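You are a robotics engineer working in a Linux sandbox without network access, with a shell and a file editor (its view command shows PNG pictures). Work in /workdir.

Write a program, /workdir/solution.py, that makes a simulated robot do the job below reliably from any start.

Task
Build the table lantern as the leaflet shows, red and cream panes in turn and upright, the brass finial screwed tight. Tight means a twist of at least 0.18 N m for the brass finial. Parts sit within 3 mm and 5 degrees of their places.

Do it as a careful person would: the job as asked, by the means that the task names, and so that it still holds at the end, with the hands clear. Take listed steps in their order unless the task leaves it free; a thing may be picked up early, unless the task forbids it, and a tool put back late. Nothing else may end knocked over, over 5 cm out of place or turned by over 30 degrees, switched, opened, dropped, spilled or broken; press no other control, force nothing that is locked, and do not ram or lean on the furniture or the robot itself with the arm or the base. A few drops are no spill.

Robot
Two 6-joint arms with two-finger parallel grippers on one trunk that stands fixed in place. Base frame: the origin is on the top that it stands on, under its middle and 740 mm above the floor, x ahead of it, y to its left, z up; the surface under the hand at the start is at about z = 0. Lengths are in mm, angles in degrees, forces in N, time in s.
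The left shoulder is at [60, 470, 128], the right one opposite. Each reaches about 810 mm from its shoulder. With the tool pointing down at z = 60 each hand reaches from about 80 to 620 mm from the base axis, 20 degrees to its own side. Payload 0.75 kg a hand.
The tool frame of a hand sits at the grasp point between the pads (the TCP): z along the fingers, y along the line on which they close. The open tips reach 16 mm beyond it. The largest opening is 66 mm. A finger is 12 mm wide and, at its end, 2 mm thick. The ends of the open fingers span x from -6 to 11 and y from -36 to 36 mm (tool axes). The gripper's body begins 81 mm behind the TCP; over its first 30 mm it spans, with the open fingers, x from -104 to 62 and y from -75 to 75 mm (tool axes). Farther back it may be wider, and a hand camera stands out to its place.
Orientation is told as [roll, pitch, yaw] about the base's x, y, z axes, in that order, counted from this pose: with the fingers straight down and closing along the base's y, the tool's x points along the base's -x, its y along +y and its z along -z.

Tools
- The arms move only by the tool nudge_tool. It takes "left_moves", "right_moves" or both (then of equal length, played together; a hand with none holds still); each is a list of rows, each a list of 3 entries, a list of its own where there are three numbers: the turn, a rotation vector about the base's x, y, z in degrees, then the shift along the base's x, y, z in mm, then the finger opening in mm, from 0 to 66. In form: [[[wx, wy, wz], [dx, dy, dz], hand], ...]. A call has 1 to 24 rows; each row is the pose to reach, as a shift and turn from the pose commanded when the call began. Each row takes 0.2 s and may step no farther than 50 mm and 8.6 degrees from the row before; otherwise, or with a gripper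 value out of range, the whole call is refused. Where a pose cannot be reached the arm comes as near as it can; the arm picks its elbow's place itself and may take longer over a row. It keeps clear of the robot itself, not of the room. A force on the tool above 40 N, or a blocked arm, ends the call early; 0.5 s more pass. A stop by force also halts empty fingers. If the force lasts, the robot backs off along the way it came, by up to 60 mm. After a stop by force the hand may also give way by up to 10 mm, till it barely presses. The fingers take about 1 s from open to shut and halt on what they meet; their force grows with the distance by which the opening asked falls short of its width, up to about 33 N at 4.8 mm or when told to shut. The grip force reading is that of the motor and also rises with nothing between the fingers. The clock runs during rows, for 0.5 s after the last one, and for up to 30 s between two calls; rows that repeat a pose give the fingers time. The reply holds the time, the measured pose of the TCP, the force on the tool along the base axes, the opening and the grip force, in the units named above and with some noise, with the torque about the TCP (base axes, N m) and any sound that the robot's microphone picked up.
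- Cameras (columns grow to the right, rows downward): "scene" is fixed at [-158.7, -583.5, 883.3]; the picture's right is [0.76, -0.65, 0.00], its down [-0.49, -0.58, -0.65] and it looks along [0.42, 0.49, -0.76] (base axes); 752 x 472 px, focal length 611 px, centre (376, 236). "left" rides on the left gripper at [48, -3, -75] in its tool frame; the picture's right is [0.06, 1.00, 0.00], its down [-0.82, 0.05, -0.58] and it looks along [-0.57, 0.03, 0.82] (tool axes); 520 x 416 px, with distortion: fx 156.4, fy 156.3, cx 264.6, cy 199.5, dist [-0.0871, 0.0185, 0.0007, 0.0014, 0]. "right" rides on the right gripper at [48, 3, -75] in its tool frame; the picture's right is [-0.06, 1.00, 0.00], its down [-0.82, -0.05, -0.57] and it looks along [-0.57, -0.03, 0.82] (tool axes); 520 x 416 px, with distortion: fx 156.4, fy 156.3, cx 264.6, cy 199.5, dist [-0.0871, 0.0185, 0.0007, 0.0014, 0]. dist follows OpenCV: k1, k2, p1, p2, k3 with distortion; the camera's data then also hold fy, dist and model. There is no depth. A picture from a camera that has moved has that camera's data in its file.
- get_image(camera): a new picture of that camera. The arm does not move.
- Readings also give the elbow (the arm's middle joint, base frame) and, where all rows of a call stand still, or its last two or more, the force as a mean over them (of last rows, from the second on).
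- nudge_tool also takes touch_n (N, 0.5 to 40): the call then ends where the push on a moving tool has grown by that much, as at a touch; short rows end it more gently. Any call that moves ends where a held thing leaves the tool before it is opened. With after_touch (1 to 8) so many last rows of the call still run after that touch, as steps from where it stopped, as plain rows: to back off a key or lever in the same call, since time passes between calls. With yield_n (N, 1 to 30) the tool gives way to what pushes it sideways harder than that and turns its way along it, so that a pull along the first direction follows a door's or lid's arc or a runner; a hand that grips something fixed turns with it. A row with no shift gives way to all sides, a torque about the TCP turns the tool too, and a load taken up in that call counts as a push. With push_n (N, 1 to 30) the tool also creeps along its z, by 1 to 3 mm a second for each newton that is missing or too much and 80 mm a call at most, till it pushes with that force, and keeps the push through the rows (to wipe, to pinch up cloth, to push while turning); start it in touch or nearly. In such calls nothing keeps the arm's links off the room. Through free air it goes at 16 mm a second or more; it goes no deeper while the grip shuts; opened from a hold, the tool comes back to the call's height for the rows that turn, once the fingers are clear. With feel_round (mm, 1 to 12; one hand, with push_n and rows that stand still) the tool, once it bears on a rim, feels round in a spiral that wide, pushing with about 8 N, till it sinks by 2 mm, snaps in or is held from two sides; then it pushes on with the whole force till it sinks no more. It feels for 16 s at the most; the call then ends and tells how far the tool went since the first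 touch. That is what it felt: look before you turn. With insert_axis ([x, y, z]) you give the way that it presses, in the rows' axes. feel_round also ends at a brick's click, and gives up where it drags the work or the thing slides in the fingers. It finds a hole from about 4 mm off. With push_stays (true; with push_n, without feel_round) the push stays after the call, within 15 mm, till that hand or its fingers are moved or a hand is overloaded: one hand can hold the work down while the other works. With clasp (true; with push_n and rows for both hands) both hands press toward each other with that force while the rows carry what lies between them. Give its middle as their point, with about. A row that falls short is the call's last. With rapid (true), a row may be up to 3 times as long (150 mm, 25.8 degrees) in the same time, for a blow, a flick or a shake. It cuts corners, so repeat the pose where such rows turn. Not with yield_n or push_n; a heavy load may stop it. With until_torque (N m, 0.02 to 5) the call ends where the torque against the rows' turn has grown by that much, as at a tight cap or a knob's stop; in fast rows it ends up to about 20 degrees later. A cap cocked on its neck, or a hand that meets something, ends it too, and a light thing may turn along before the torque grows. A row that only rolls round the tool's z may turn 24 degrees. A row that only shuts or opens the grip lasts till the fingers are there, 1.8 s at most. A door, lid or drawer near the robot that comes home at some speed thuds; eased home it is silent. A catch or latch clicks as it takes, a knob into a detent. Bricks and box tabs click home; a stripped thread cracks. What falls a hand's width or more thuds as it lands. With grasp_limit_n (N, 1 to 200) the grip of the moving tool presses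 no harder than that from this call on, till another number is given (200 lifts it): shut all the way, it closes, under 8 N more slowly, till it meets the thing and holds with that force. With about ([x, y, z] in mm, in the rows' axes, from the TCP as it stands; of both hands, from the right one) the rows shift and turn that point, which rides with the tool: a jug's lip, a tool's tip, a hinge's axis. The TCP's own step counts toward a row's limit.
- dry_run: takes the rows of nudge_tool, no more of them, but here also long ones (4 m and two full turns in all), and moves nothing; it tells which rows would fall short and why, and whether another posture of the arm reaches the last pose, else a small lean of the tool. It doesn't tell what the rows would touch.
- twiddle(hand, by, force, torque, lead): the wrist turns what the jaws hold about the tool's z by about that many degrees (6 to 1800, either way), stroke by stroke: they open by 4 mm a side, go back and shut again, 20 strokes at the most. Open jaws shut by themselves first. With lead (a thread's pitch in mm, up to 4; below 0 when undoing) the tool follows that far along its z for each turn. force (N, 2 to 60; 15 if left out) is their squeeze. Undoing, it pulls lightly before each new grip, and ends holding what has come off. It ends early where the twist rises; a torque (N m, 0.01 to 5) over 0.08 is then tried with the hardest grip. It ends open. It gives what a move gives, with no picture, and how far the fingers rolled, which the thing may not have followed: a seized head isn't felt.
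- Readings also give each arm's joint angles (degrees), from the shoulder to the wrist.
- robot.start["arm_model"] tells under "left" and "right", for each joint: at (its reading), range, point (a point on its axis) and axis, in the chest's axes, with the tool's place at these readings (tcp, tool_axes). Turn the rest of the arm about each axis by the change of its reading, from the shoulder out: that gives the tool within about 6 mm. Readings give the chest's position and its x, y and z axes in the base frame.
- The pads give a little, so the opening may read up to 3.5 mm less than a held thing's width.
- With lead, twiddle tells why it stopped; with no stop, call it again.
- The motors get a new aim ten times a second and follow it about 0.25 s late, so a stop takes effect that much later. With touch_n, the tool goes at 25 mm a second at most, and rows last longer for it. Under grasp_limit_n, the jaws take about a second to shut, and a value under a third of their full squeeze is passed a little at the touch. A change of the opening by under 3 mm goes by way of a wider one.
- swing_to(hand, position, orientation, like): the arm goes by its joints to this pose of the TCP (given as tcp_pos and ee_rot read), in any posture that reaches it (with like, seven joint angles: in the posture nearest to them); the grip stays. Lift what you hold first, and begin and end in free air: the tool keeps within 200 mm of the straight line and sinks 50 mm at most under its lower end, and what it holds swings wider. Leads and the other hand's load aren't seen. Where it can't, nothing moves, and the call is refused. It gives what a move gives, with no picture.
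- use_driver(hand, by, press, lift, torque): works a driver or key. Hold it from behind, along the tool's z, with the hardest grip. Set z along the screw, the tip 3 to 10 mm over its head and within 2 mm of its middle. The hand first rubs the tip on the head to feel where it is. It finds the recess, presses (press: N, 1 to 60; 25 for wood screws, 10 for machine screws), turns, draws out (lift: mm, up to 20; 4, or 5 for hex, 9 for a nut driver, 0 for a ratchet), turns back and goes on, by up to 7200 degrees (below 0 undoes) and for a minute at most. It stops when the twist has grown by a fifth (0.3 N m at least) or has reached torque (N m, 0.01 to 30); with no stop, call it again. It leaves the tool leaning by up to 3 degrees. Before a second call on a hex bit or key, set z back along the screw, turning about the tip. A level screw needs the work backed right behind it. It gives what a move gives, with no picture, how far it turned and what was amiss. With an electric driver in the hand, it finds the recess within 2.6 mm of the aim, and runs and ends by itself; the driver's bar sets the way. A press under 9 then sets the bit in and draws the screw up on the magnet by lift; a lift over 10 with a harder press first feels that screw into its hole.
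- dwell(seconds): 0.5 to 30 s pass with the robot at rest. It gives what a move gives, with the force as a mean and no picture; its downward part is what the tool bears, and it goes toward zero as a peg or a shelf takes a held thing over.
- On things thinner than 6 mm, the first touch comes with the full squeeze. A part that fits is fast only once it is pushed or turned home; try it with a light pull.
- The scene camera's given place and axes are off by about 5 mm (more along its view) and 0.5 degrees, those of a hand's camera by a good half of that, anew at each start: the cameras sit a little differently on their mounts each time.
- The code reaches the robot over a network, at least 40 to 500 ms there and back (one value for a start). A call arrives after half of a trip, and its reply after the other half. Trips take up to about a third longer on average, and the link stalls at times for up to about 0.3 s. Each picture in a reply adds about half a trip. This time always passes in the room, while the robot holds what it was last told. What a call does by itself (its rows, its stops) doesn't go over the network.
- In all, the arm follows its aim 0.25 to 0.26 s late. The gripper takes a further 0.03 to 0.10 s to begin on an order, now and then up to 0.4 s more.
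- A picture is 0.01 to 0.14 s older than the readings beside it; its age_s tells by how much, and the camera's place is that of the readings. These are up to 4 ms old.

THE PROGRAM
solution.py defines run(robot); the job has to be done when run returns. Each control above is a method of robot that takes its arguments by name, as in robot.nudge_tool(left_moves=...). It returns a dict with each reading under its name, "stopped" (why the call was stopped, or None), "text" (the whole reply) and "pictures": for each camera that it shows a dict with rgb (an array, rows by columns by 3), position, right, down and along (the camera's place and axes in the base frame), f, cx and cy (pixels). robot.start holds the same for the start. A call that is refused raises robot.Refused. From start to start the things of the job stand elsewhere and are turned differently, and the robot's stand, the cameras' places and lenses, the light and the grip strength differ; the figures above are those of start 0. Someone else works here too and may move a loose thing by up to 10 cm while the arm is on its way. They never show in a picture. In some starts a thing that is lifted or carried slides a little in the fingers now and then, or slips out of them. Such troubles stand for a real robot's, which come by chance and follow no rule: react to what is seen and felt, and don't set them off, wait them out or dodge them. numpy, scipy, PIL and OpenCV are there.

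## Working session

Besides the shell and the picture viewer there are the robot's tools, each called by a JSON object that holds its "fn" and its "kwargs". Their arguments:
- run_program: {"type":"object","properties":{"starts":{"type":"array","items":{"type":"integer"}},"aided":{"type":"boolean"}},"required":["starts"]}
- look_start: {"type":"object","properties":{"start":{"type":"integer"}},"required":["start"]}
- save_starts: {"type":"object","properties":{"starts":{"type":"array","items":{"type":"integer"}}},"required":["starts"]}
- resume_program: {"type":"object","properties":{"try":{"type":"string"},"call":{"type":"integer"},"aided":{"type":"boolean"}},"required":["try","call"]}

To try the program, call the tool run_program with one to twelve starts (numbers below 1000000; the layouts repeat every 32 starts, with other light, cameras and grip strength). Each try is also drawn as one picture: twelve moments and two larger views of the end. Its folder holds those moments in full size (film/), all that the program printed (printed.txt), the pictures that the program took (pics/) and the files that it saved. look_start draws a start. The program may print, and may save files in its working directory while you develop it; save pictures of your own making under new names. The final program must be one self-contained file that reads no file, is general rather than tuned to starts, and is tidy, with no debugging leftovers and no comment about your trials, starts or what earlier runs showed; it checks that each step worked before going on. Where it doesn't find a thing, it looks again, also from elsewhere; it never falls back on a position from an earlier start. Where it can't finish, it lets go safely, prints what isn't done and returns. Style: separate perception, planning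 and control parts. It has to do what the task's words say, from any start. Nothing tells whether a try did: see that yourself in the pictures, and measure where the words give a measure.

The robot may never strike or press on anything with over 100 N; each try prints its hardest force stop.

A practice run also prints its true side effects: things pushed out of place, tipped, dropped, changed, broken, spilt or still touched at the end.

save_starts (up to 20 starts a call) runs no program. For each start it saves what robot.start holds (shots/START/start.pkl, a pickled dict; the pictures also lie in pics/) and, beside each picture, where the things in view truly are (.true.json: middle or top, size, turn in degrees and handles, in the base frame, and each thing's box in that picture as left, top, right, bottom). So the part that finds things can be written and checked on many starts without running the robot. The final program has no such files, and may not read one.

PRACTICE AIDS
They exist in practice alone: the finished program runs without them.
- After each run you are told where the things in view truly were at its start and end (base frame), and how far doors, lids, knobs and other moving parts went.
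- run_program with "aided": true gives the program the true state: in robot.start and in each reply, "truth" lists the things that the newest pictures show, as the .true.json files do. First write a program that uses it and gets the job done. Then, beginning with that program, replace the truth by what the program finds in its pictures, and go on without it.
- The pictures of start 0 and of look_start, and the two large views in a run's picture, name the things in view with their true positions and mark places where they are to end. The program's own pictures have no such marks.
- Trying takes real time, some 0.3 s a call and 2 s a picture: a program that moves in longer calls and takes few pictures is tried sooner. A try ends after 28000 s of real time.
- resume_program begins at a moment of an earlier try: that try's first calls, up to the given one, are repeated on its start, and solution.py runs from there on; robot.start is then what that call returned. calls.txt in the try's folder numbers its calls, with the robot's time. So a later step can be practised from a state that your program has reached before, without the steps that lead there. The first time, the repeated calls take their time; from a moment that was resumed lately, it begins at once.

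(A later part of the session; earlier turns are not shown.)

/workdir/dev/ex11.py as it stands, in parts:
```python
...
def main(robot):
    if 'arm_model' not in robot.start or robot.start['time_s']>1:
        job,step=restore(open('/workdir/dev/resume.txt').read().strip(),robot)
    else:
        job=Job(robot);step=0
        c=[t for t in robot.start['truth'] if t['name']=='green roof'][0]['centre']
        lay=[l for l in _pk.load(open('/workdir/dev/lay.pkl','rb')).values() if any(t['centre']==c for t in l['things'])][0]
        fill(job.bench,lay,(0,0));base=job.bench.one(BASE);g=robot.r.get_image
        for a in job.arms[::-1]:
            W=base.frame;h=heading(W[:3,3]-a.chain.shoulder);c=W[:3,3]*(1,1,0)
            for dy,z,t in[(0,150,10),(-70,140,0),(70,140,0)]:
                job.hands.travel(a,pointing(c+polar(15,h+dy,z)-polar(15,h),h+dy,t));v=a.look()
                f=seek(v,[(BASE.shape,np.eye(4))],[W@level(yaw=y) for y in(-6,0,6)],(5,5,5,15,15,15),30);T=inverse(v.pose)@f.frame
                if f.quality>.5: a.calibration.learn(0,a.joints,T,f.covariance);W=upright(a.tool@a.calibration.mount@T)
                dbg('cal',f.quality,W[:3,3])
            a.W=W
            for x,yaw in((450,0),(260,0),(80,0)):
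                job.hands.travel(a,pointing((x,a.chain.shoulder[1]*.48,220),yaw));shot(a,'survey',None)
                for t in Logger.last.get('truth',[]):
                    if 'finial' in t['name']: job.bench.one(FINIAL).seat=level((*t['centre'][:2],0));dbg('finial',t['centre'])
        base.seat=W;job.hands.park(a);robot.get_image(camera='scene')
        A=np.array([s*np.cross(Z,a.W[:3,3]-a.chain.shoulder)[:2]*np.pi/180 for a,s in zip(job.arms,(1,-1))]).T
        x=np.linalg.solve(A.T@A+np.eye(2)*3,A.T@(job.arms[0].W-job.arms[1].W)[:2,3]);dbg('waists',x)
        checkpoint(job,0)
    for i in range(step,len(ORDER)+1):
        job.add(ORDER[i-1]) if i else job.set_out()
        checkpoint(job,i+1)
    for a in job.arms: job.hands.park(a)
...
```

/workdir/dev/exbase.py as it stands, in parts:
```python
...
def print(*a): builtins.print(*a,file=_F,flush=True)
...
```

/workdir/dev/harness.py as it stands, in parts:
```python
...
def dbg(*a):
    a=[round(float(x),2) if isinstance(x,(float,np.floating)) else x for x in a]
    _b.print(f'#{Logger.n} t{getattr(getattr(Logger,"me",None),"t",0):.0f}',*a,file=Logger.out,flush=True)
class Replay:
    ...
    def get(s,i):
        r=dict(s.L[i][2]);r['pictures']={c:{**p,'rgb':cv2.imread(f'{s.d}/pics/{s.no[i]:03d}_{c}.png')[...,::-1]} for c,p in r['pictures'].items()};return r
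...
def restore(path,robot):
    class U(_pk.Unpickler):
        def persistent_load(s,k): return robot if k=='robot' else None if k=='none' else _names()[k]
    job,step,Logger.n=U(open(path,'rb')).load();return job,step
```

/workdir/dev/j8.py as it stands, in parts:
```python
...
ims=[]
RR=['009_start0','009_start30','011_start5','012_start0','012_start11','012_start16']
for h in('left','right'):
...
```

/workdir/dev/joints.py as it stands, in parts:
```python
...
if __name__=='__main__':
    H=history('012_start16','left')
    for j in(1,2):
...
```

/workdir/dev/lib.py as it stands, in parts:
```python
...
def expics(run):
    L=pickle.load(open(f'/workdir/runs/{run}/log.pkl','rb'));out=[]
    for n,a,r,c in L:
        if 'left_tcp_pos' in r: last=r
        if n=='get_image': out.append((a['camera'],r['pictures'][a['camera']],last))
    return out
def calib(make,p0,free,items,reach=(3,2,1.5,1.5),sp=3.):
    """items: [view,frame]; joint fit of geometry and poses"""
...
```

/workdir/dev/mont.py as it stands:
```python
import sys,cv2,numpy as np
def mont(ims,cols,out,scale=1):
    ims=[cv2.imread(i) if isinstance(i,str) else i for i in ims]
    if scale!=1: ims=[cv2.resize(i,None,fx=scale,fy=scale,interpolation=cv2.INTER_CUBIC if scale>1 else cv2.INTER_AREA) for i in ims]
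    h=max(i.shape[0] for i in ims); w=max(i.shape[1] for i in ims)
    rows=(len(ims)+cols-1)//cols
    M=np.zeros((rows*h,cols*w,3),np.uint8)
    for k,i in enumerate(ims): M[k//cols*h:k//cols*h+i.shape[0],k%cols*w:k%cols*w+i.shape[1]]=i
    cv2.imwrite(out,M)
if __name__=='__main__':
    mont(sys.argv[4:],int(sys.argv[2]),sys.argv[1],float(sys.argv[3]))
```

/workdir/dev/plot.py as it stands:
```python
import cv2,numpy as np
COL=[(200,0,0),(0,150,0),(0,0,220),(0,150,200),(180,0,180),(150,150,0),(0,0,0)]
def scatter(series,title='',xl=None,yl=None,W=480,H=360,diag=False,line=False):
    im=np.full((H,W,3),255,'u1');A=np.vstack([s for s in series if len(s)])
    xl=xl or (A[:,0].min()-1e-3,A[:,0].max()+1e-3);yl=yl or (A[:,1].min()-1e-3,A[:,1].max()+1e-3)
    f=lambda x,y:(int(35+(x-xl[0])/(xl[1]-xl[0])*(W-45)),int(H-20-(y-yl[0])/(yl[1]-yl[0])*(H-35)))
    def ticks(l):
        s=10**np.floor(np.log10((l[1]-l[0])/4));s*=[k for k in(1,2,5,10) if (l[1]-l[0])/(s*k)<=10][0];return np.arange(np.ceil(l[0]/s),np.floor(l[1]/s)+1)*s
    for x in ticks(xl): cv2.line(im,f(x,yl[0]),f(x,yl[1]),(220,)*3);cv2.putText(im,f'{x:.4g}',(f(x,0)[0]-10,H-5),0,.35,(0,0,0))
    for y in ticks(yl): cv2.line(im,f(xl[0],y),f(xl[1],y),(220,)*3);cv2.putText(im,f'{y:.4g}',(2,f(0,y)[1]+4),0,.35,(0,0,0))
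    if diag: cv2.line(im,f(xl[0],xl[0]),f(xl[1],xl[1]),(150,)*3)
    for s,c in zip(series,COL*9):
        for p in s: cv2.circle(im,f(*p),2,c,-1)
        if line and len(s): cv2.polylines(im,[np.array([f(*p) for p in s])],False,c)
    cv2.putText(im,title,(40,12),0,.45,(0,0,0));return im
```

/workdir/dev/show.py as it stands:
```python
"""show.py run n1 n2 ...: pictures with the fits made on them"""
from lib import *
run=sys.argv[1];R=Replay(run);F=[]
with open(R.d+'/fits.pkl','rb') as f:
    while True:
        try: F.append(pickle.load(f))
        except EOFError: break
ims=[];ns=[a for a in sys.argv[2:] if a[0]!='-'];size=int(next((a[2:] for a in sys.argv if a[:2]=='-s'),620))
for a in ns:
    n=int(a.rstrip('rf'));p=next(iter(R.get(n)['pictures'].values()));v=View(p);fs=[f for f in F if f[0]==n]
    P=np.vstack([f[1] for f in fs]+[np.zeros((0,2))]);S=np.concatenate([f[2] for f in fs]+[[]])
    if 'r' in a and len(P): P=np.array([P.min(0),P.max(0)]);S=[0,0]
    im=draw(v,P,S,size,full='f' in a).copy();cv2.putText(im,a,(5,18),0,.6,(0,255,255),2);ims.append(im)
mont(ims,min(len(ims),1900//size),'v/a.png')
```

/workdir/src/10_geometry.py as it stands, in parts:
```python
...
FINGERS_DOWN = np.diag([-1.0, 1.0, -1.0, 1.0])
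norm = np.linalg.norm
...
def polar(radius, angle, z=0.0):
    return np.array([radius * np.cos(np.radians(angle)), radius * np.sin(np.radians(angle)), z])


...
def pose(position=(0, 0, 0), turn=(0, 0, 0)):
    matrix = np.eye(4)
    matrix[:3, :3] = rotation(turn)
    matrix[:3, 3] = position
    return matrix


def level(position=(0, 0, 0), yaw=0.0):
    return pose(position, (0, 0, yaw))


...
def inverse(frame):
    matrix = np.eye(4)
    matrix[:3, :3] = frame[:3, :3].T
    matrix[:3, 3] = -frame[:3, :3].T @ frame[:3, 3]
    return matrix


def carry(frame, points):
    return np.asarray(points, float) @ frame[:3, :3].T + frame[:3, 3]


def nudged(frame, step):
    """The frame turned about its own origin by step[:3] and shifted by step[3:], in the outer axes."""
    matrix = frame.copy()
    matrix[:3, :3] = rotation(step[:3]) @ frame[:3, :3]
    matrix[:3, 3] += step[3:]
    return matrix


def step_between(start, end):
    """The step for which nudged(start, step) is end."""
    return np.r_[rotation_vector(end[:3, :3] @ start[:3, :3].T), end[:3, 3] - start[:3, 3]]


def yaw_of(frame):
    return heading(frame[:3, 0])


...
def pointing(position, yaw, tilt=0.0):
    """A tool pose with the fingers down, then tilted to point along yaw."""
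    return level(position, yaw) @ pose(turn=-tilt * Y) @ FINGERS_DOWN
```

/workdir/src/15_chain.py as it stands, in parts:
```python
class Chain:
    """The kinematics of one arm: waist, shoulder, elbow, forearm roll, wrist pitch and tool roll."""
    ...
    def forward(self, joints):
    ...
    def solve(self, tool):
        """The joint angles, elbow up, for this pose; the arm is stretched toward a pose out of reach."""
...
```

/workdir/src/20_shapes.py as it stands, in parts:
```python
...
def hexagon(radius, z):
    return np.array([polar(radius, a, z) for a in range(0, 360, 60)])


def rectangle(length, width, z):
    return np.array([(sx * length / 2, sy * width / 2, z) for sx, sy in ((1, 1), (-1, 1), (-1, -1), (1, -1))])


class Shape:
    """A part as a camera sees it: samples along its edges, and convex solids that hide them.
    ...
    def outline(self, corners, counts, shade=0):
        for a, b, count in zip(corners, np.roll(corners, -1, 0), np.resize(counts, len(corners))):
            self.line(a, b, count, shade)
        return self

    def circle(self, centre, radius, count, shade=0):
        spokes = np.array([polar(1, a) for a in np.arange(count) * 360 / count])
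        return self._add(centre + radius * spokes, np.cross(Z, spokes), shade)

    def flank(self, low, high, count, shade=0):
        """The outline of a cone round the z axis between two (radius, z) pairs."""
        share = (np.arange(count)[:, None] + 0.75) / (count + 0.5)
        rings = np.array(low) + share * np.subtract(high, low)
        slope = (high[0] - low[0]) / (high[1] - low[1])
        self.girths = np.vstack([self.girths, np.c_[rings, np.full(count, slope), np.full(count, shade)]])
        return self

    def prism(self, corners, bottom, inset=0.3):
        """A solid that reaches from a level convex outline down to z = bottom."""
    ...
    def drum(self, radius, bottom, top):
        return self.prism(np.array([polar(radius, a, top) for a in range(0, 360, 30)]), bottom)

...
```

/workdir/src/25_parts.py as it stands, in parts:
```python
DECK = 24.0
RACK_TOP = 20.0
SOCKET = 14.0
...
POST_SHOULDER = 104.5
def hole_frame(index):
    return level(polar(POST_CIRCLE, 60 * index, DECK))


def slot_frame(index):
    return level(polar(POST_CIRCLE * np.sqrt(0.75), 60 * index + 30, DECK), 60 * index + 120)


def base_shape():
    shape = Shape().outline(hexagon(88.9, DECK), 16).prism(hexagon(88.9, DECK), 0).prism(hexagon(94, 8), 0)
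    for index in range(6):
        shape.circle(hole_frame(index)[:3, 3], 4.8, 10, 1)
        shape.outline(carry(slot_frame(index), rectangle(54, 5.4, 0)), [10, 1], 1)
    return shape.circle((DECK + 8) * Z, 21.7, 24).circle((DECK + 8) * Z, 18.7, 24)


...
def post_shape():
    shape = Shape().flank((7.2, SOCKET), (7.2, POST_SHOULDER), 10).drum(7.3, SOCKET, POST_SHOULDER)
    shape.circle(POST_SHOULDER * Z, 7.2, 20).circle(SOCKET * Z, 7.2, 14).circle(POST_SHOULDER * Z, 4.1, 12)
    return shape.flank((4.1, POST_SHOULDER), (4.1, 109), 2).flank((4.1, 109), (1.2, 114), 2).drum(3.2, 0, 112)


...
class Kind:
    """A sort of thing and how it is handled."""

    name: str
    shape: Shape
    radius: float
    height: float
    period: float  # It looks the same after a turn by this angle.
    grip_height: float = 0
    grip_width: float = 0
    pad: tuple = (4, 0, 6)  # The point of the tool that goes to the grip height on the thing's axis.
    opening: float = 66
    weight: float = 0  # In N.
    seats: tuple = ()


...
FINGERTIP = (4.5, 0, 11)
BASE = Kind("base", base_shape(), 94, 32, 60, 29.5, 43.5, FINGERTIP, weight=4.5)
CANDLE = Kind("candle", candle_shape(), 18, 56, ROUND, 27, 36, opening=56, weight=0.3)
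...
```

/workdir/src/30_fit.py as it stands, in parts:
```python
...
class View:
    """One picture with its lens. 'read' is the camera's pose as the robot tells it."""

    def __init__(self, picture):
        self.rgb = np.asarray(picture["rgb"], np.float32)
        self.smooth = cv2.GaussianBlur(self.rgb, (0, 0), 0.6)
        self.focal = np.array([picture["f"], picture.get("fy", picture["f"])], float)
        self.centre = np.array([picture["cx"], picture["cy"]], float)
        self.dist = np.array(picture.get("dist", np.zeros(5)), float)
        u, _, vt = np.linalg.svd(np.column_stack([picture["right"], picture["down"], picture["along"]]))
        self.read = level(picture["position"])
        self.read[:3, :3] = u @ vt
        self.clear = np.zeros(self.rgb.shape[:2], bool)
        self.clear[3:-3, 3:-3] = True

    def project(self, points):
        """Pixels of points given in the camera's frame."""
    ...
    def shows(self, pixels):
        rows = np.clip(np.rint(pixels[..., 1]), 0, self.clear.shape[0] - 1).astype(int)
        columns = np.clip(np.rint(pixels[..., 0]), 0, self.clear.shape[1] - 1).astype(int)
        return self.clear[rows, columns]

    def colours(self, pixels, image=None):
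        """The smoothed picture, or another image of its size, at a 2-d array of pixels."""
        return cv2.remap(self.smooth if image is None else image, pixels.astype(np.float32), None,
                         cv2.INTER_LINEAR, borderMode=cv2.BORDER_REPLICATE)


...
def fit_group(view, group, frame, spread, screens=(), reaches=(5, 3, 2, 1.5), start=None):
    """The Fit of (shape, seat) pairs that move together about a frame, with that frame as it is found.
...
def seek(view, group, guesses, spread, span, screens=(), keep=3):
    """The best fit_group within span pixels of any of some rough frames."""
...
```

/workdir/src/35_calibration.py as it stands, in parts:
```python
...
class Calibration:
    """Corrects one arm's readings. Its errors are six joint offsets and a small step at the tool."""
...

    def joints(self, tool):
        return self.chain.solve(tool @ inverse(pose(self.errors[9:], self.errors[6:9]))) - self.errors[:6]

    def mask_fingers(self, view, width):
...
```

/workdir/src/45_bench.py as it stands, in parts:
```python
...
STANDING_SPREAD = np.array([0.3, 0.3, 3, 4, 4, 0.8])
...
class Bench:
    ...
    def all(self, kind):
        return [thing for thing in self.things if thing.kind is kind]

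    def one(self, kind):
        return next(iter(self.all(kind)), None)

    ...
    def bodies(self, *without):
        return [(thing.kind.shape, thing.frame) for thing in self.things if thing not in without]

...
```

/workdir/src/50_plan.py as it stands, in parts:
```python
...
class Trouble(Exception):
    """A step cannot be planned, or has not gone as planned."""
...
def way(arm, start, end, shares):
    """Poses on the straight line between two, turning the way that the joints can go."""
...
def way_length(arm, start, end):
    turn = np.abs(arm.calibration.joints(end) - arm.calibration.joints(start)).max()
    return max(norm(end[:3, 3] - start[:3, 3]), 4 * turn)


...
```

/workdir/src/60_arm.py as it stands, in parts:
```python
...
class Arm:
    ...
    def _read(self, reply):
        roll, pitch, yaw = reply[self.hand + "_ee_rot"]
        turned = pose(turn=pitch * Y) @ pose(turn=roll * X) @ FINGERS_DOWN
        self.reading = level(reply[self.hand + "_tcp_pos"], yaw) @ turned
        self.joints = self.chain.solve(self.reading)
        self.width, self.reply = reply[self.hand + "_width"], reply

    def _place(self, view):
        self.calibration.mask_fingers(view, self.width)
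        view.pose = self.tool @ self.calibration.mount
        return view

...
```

View /workdir/v/a.png

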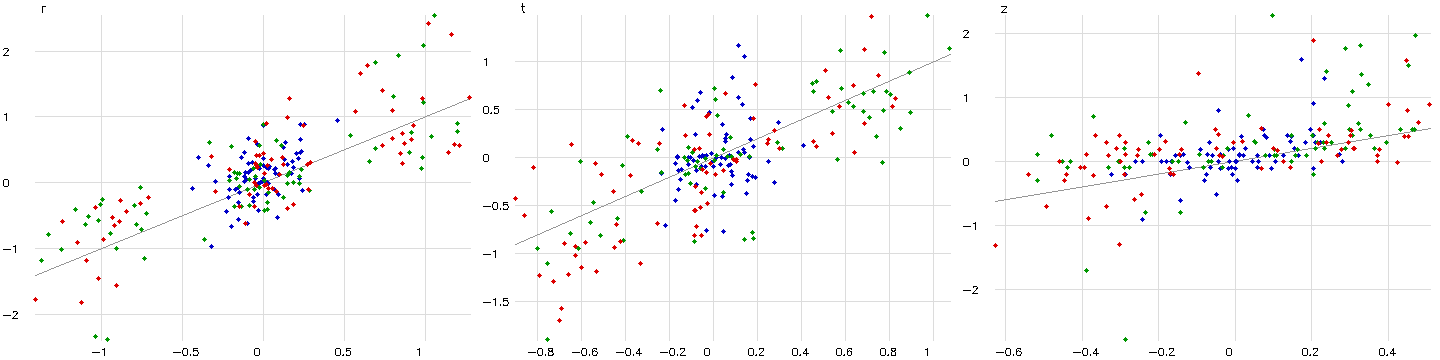

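```bash
cd /workdir && cat > dev/t.py <<'E'
from lib import *
from plot import *
LAY=pickle.load(open('dev/lay.pkl','rb'));items=[]
for run,s in(('012_start16',16),('012_start0',0)):
    R=Replay(run);ns=[int(l.split()[0][1:]) for l in open(R.d+'/out.txt') if ' cal ' in l]
    for n in ns:
        v=View(next(iter(R.get(n)['pictures'].values())));v.pose=v.read;v.clear[200:]=0
        f=seek(v,[(BASE.shape,np.eye(4))],[level((*LAY[s]['base'],0),30+y) for y in(-8,-4,0,4,8)],(5,5,5,15,15,15),30)
        if f.quality>.6: items.append([v,inverse(v.pose)@f.frame])
print(len(items));pts=[];ims=[]
for v,T in items:
    eye=inverse(T)[:3,3]
    for k in range(6):
        n=polar(1,60*k+30);t=np.cross(Z,n);ap=88.9*.866;d=np.arange(-6,16,.1)
        sl=(eye@n-ap)/(eye[2]-24)
        P=(ap+d)[:,None,None]*n+np.linspace(-25,25,20)[None,:,None]*t+24*Z;px=v.project(carry(T,P))
        if not v.shows(px).all(): continue
        pts.append((sl,v.colours(px,v.rgb).mean(1)))
pts.sort(key=lambda p:p[0]);im=np.zeros((660,1800,3),'u1')
for sl,c in pts:
    x=int(900+sl*1400)
    if 0<x<1790: im[:,x-4:x+5]=np.repeat((255*(c/255)**.7)[::-1,None,::-1],3,0)
for d in range(-4,16,2): y=int((16-d)*30);cv2.putText(im,str(d),(0,y),0,.5,(255,255,255));im[y,::6]=255
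for s in np.arange(-.6,.61,.1): cv2.putText(im,f'{s:.1f}',(int(890+s*1400),655),0,.5,(0,255,255))
cv2.imwrite('v/a.png',im);pickle.dump(items,open('/tmp/items.pkl','wb'))
E
python dev/t.py
```

```text
11
```

View /workdir/v/a.png

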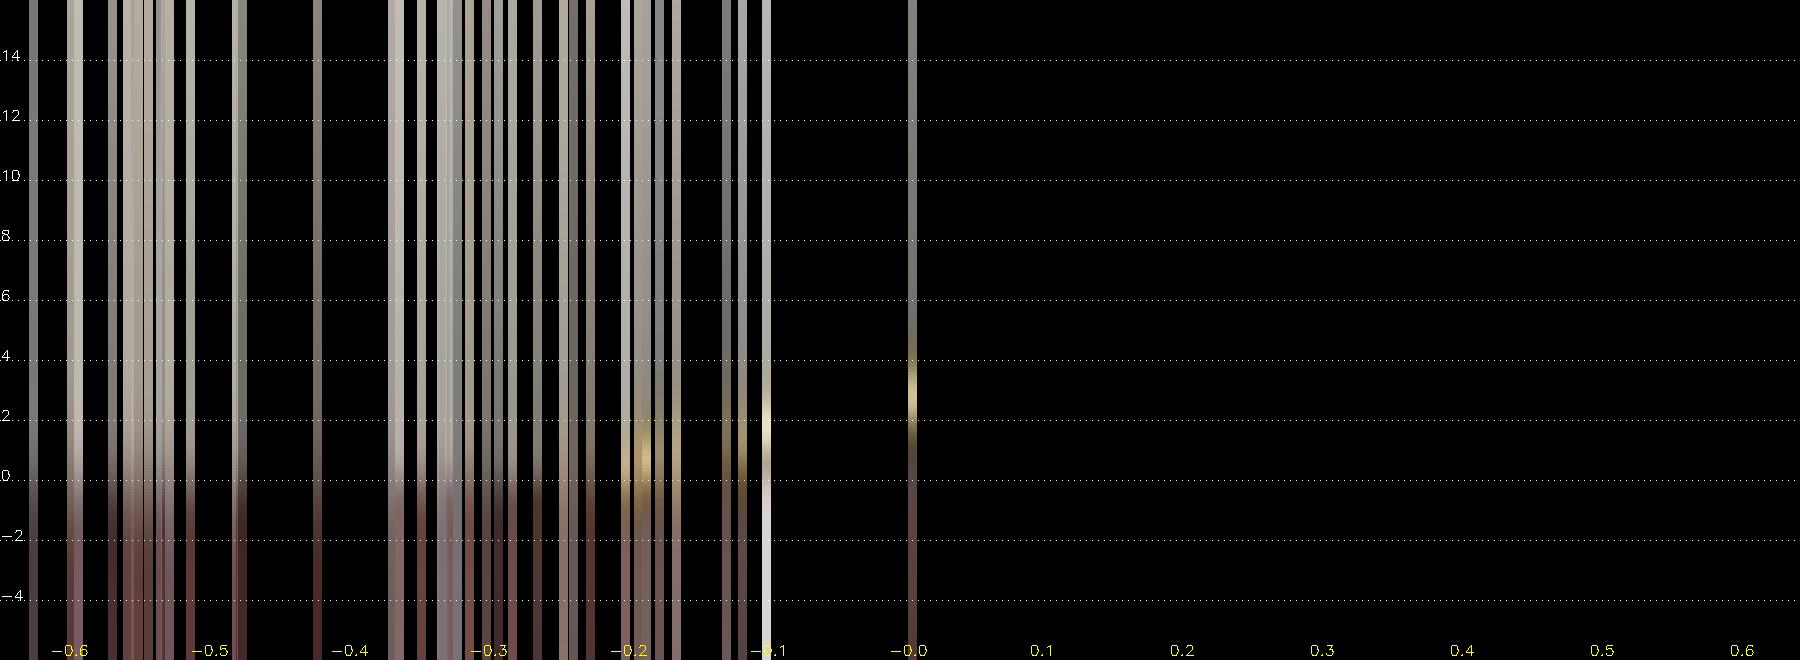

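```bash
cd /workdir && cat >> dev/lib.py <<'E'
def job_at(R,n=1e9):
    ks=sorted(int(f[2:-4]) for f in os.listdir(R.d) if f.startswith('ck'));k=max([k for k in ks if k<=n] or ks[:1]);return restore(f'{R.d}/ck{k}.pkl',None)[0]
def view_at(R,job,n):
    h,p=next(iter(R.get(n)['pictures'].items()));v=View(p);a=job.arms[h=='right']
    a._read(next(l[2] for l in R.L[n::-1] if 'left_width' in l[2]));return a._place(v)
E
cat > dev/t.py <<'E'
from lib import *
R=Replay('012_start16');items=[]
for l in open(R.d+'/out.txt'):
    if 'track base' in l and float(l.split()[4])>.6:
        n=int(l.split()[0][1:]);j=job_at(R,n);v=view_at(R,j,n);b=j.bench.one(BASE)
        f=max((fit_group(v,[(BASE.shape,np.eye(4))],level((x,y,0))@b.frame,STANDING_SPREAD,j.bench.bodies(b)) for x in(-3,0,3) for y in (-3,0,3)),key=lambda f:f.quality)
        if f.quality>.5: items.append([v,inverse(v.pose)@f.frame])
print(len(items));pts=[];ims=[]
for v,T in items:
    eye=inverse(T)[:3,3]
    for k in range(6):
        n=polar(1,60*k+30);t=np.cross(Z,n);ap=88.9*.866;d=np.arange(-6,16,.1)
        sl=(eye@n-ap)/(eye[2]-24)
        P=(ap+d)[:,None,None]*n+np.linspace(-15,15,20)[None,:,None]*t+24*Z;px=v.project(carry(T,P))
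        if not v.shows(px).all(): continue
        pts.append((sl,v.colours(px,v.rgb).mean(1)))
pts.sort(key=lambda p:p[0]);im=np.zeros((660,1200,3),'u1')
for sl,c in pts:
    x=int(600+sl*1800)
    if 4<x<1190: im[:,x-4:x+5]=np.repeat((255*(c/255)**.7)[::-1,None,::-1],3,0)
for d in range(-4,16,2): y=int((16-d)*30);cv2.putText(im,str(d),(0,y),0,.5,(255,255,255));im[y,::6]=255
for s in np.arange(-.3,.31,.1): cv2.putText(im,f'{s:.1f}',(int(590+s*1800),655),0,.5,(0,255,255))
cv2.imwrite('v/a.png',im)
def mk(R=88.9,Ro=94,zo=5,Ri=91,zi=8):
    shape = Shape().outline(hexagon(R, DECK), 16).prism(hexagon(88.9, DECK), 0).outline(hexagon(Ro,zo),16).outline(hexagon(Ri,zi),16,1)
    for index in range(6):
        shape.circle(hole_frame(index)[:3, 3], 4.8, 10, 1)
        shape.outline(carry(slot_frame(index), rectangle(54, 5.4, 0)), [10, 1], 1)
    return shape.circle((DECK + 8) * Z, 21.7, 24).circle((DECK + 8) * Z, 18.7, 24)
calib(mk,dict(R=88.9,Ro=93.5,zo=8,Ri=91,zi=10),['R','Ro','zo','Ri','zi'],items+pickle.load(open('/tmp/items.pkl','rb')),(1.5,1.5,1.5,1,1))
E
python dev/t.py
```

```text
32
{'R': (88.89, 0.03), 'Ro': (93.53, 0.11), 'zo': (8.87, 0.44), 'Ri': (91.25, 0.1), 'zi': (11.62, 0.6)}
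```

View /workdir/v/a.png

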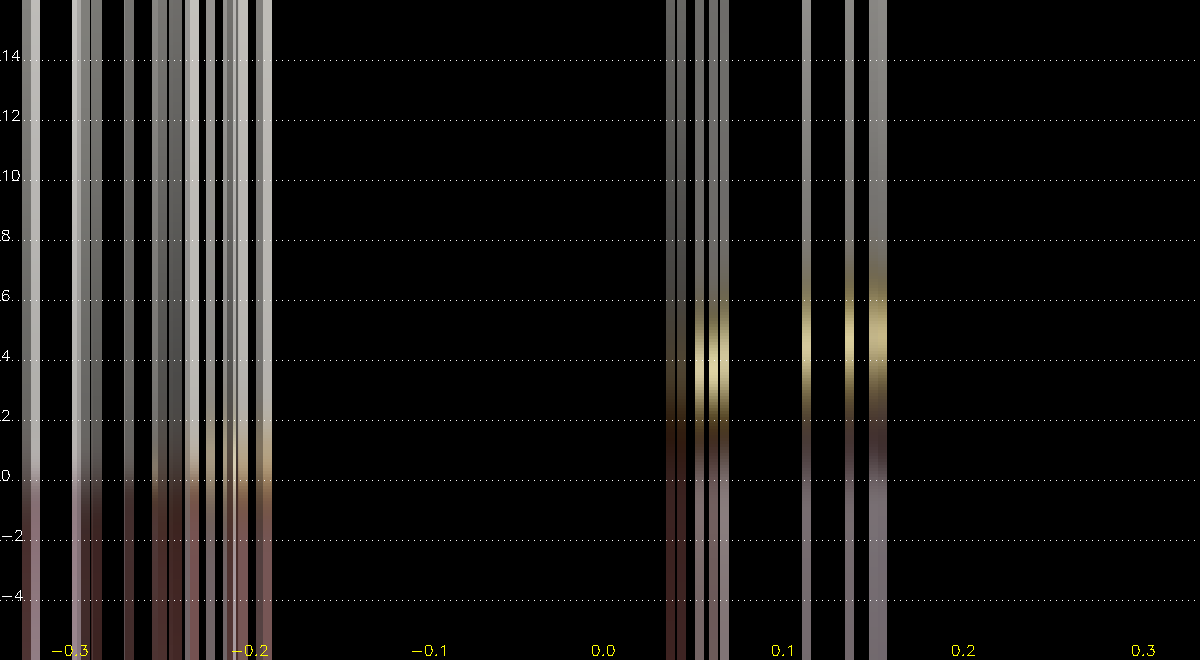

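```bash
cd /workdir && cp -r src /tmp/src_old && cat > src/60_arm.py <<'E'
# ======================================================================================
# Control: one arm
# ======================================================================================

class Arm:
    """Moves a hand to true poses. The joints are soft: each command allows for their sag and their friction."""

    SHOULDER = 1
    SOFTNESS = np.array([0.04, 0.038, 0.018, 0.05, 0.05, 0.0])  # Degrees for 1 N on a lever of 1 mm a degree.
    UNBORNE_WEIGHT = 4.2  # What the motors leave of the arm's own weight, in N at the gripper.
    FRICTION = np.array([0.14, 0.13, 0.12, 0.14, 0.24, 0.18])  # How far a joint trails, in degrees, without sag.
    CREEP = np.array([0.27, 0.03, 0.17, 0.31, 0.33, 0.25])  # The share of a smaller drive that a joint creeps by.

    def __init__(self, robot, hand):
        self.robot, self.hand = robot, hand
        self.chain = Chain(robot.start, hand)
        self.side = np.sign(self.chain.shoulder[1])
        self._read(robot.start)
        self.aim, self.opening, self.load = self.reading, WIDE_OPEN, 0.0
        view = View(robot.start["pictures"][hand])
        self.rigging, self.rigging_steps = inverse(self.reading) @ view.pose, []
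        self.calibration = Calibration(self.chain, view, self.rigging, self.width)

    @property
    def tool(self):
        return self.calibration.tool(self.joints)

    frame = tool

    def _read(self, reply):
        roll, pitch, yaw = reply[self.hand + "_ee_rot"]
        turned = pose(turn=pitch * Y) @ pose(turn=roll * X) @ FINGERS_DOWN
        self.reading = level(reply[self.hand + "_tcp_pos"], yaw) @ turned
        self.joints = self.chain.solve(self.reading)
        self.width, self.reply = reply[self.hand + "_width"], reply

    def _check(self, reply, aim):
        self._read(reply)
        self.aim = aim
        if reply["stopped"] or "out of reach" in reply["text"]:
            self.aim = self.reading
            raise Trouble(f"the {self.hand} arm stopped short: {reply['stopped'] or 'out of reach'}")

    def reset_aim(self):
        """Rows count from the commanded pose, which no reading tells; a swing on the spot sets it."""
        position, yaw = self.reading[:3, 3] + 10 * Z, yaw_of(self.reading @ FINGERS_DOWN)
        reply = self.robot.swing_to(hand=self.hand, position=position.tolist(), orientation=[0, 0, yaw])
        self._check(reply, pointing(position, yaw))

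    def look(self):
        view = View(self.robot.get_image(camera=self.hand)["pictures"][self.hand])
        self.rigging_steps.append(step_between(self.rigging, inverse(self.reading) @ view.pose))
        self.joints = self.chain.solve(view.pose @ inverse(nudged(self.rigging, np.median(self.rigging_steps, 0))))
        self.calibration.mask_fingers(view, self.width)
        view.pose = self.calibration.camera(self.joints)
        note_view(view)  #DBG
        return view

    def _send(self, commands, **options):
        """Plays joint commands as rows."""
        poses = [self.aim]
        for command in commands:
            start, step = poses[-1], step_between(poses[-1], self.chain.forward(command))
            count = int(max(norm(step[:3]) / 8.4, norm(step[3:]) / 48)) + 1
            poses += [nudged(start, step * (k + 1) / count) for k in range(count)]
        for chunk in np.array_split(poses[1:], (len(poses) + 22) // 24):
            steps = [step_between(self.aim, target) for target in chunk]
            rows = [[step[:3].tolist(), step[3:].tolist(), float(self.opening)] for step in steps]
            self._check(self.robot.nudge_tool(**{self.hand + "_moves": rows}, **options), chunk[-1])

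    def _balance(self, joints):
        """The command under which the joints rest at these angles, and how much more it takes to move them."""
        sag = -self.UNBORNE_WEIGHT * self.SOFTNESS * self.chain.slopes(joints, -100 * Z)[5]
        burden = -self.load * self.SOFTNESS * self.chain.slopes(joints, 20 * Z)[5] if self.load else 0
        return joints - sag - burden, self.FRICTION + 0.76 * np.abs(sag + 0.2 * burden)

    def _route(self, targets, pace):
        """Joint angles row by row, with the tool going straight from pose to pose and slowing at each."""
        route, here = [self.joints], self.tool
        for index, target in enumerate(within_reach(self, target) for target in targets):
            length = way_length(self, here, target)
            if length < 1.5 and index + 1 < len(targets):
                continue
            rows = int(length / pace) + 1
            shares = np.arange(1, rows + 1) / rows
            if length / rows > 5:
                shares = np.r_[shares[:-1], 1 - np.array([0.45, 0.15, 0]) / rows]
            route += [self.calibration.joints(tool) for tool in way(self, here, target, shares)]
            here = target
        return route

    def move(self, *targets, pace=30.0):
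        """Goes through the poses, at pace mm a row."""
        route = self._route(targets, pace)
        lead, commands = np.zeros(6), []
        for before, joints in zip(route, route[1:]):
            lead = np.clip(lead + (joints - before) / 0.15, -1, 1)
            rest, friction = self._balance(joints)
            commands.append(rest + lead * friction)
        self._send([*commands, commands[-1], commands[-1], rest])

    def _inch(self, step):
        """Turns the joints by a small step; the smallest are crept, with a drive below the friction."""
        rest, friction = self._balance(self.joints)
        drive = np.sign(step) * np.minimum(np.abs(step) / self.CREEP, np.abs(step) + friction)
        self._send([rest + share * drive for share in (0.7, 1, 1, 1, 1)] + [rest + step])

    def settle(self, target, point, tolerance, hover=0.0):
        """Brings a point of the tool to its place, or so far above it that the shoulder alone can dip it there."""
        goal = self.calibration.joints(target)
        slopes = self.chain.slopes(goal, point)
        rise = slopes[5, self.SHOULDER]
        goal[self.SHOULDER] += hover / rise
        across = slopes - np.outer(slopes[:, self.SHOULDER] / rise, slopes[5])
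        for _ in range(7):
            step = goal - self.joints
            error, height = across @ step, slopes[5] @ step
            dbg('  settle', error[:5], height)  #DBG
            if norm(error[:3]) < 0.3 + tolerance / 2 and norm(error[3:]) < 3:
                if norm(error[3:]) < tolerance and abs(height) < 1.3:
                    return
                step[:5] = np.linalg.solve(across.T @ across + np.eye(6), across.T @ error)[:5]
                step[self.SHOULDER] = (height - slopes[5] @ step) / rise * (abs(height) > 1.0)
            self._inch(step)

    def dip(self, depth, point):
        """Lowers a point of the tool with the shoulder alone, while friction holds the other joints still."""
        rest, friction = self._balance(self.joints)
        step = -depth / self.chain.slopes(self.joints, point)[5, self.SHOULDER] * np.eye(6)[self.SHOULDER]
        shares = (0.25, 0.5, 0.75, 1, 1, 1)
        self._send([rest + np.sign(step) * friction + share * step for share in shares] + [rest + step])

    def relax(self):
        """Stops pushing against whatever the hand touches."""
        self._send([self._balance(self.joints)[0]])

    def grip(self, opening):
        self.opening = opening
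        self._send([self.chain.solve(self.aim)])

    def twiddle(self, **options):
        self._read(self.robot.twiddle(hand=self.hand, **options))
        self.aim, self.opening = self.reading, min(self.width, WIDE_OPEN)
        return self.reply
E
python - <<'E'
import re
def sub(f,a,b):
    t=open(f).read();assert t.count(a)==1,(f,a,t.count(a));open(f,'w').write(t.replace(a,b))
sub('src/25_parts.py','''.prism(hexagon(94, 8), 0)
''','''.prism(hexagon(93.5, 8), 0)
    shape.outline(hexagon(93.6, 8.9), 7).outline(hexagon(91.25, 11.6), 7, 1)
''')
sub('src/25_parts.py','''    shape = Shape().flank((7.2, SOCKET), (7.2, POST_SHOULDER), 10).drum(7.3, SOCKET, POST_SHOULDER)
    shape.circle(POST_SHOULDER * Z, 7.2, 20).circle(SOCKET * Z, 7.2, 14).circle(POST_SHOULDER * Z, 4.1, 12)
''','''    shape = Shape().flank((7.2, SOCKET), (7.2, POST_SHOULDER), 10).drum(7.3, SOCKET, POST_SHOULDER)
    shape.circle(POST_SHOULDER * Z, 7.2, 20).circle(SOCKET * Z, 7.2, 18).circle(POST_SHOULDER * Z, 4.1, 12)
''')
sub('src/25_parts.py','DECK = 24.0','WIDE_OPEN = 66.0\nDECK = 24.0')
sub('src/25_parts.py','opening: float = 66','opening: float = WIDE_OPEN')
sub('src/25_parts.py','FINGERTIP, weight=4.5','FINGERTIP, weight=3.4')
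sub('src/30_fit.py',"""One picture with its lens. 'read' is the camera's pose as the robot tells it.""","""One picture, with its camera's lens and pose. 'clear' marks the pixels that the robot doesn't cover.""")
t=open('src/30_fit.py').read().replace('self.read','self.pose');open('src/30_fit.py','w').write(t)
sub('src/35_calibration.py','''    def joints(self, tool):''','''    def camera(self, joints):
        return self.tool(joints) @ self.mount

    def joints(self, tool):''')
E
cat > dev/t.py <<'E'
from lib import *
for r,n in(('012_start16',30),('012_start0',30)):
    print(*[l[:130] for l in open(f'runs/{r}/out.txt') if 30<int((l.split()+['#0'])[0][1:] if l[0]=='#' else 0)<60 and 'track' not in l],sep='')
E
python dev/t.py | grep -v '^$'; python dev/show.py 012_start16 349 358 384 393 401 409f -s620
```

```text
#32 t85 went left [300.  446.6 240. ] [-0.43  0.45 -0.4   3.11  1.85 -0.42] [-0.28  0.47 -0.23  0.25  0.33 -0.39]
#33 t85 waists [-0.02  0.26]
#33 t85 CHECKPOINT 0
#33 t85 SHIFT base [210. -20.] left 0.86 0.0
#35 t92 went left [259.74  68.65  68.  ] [ 0.65  0.47 -0.48 -2.75  2.48 -4.14] [-0.19  0.62  0.22  0.37  0.37 -0.73]
#43 t106 grasp [-0.17  0.04  0.03 -0.09 -0.05 -0.33]
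#44 t108 width 43.2 [-0.15 -0.06 -0.07  0.11  0.15 -0.42]
#46 t111 held base 0.78 222 [-0.1  -0.52 -4.55 -0.37  0.12  1.11]
#47 t115 went left [213.44 -22.48  61.57] [-0.45 -0.38  0.25 -1.91  0.18  3.48] [ 0.03 -0.    0.94  0.38 -0.12 -0.02]
#48 t115 held base 0.79 221 [ 0.07  0.03 -0.14 -0.03  0.01  0.02]
#50 t120 stood [-0.34 -0.28 -0.07  1.08 -0.84  1.91]
#54 t124 CHECKPOINT 1
#54 t124 ADD candle [108. 142.] [211.03 -20.52] left 0.83 0.0
#55 t128 went left [109.94 138.5   87.  ] [ 0.27 -0.01 -0.31  0.46  0.52  0.08] [-0.06 -0.03  0.74  0.28  0.15 -0.35]
#31 t87 went left [ 80.  225.5 220. ] [-0.4  -0.43 -0.01 -2.25  0.95  2.9 ] [ 0.62 -0.36  0.09 -0.32  0.34  0.82]
#33 t92 went left [300.1  446.31 240.  ] [-0.59  0.49 -0.25  5.23  0.87  0.47] [-0.05  0.64 -0.8   0.19  0.57 -0.03]
#34 t92 waists [-0.23  0.69]
#34 t92 CHECKPOINT 0
#34 t92 SHIFT base [220. -20.] right 0.74 0.0
#36 t101 went right [263.96  22.55  68.  ] [-0.98  0.74 -0.03 -2.56 -2.08 -8.22] [ 0.07  1.15  0.24 -0.23  0.17  0.31]
#41 t110 grasp [-0.1  -0.07  0.25 -0.44 -0.01 -0.52]
#42 t112 width 43.2 [ 0.09 -0.12  0.05 -0.34  0.39 -0.5 ]
#44 t115 held base 0.8 223 [-0.04 -1.21  4.16  0.41 -0.25  0.13]
#45 t118 went right [222.81 -15.68  60.52] [ -1.48   0.58  -0.43  -1.08  -1.51 -18.49] [-0.05  2.26  0.55 -0.08 -0.42 -0.2 ]
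#46 t118 held base 0.79 224 [-0.44 -1.68  0.67 -0.39 -0.01 -0.52]
#48 t124 stood [ 0.96 -0.3  -0.03  0.59  0.92  9.38]
#52 t128 CHECKPOINT 1
#52 t128 ADD candle [169. 194.] [220.23 -19.37] left 2.73 15.0
#54 t137 went right [ 300.1  -446.69  240.  ] [ 0.04 -1.48  0.26 -4.98 -1.67  7.98] [0.1  0.51 0.43 0.06 0.18 0.3 ]
#56 t145 went left [167.69 188.74  85.76] [ 1.09  0.57 -0.01 -0.82  6.21 -3.44] [-0.28  0.68 -0.09  0.33  0.75 -0.37]
#57 t145 Traceback (most recent call last):
```

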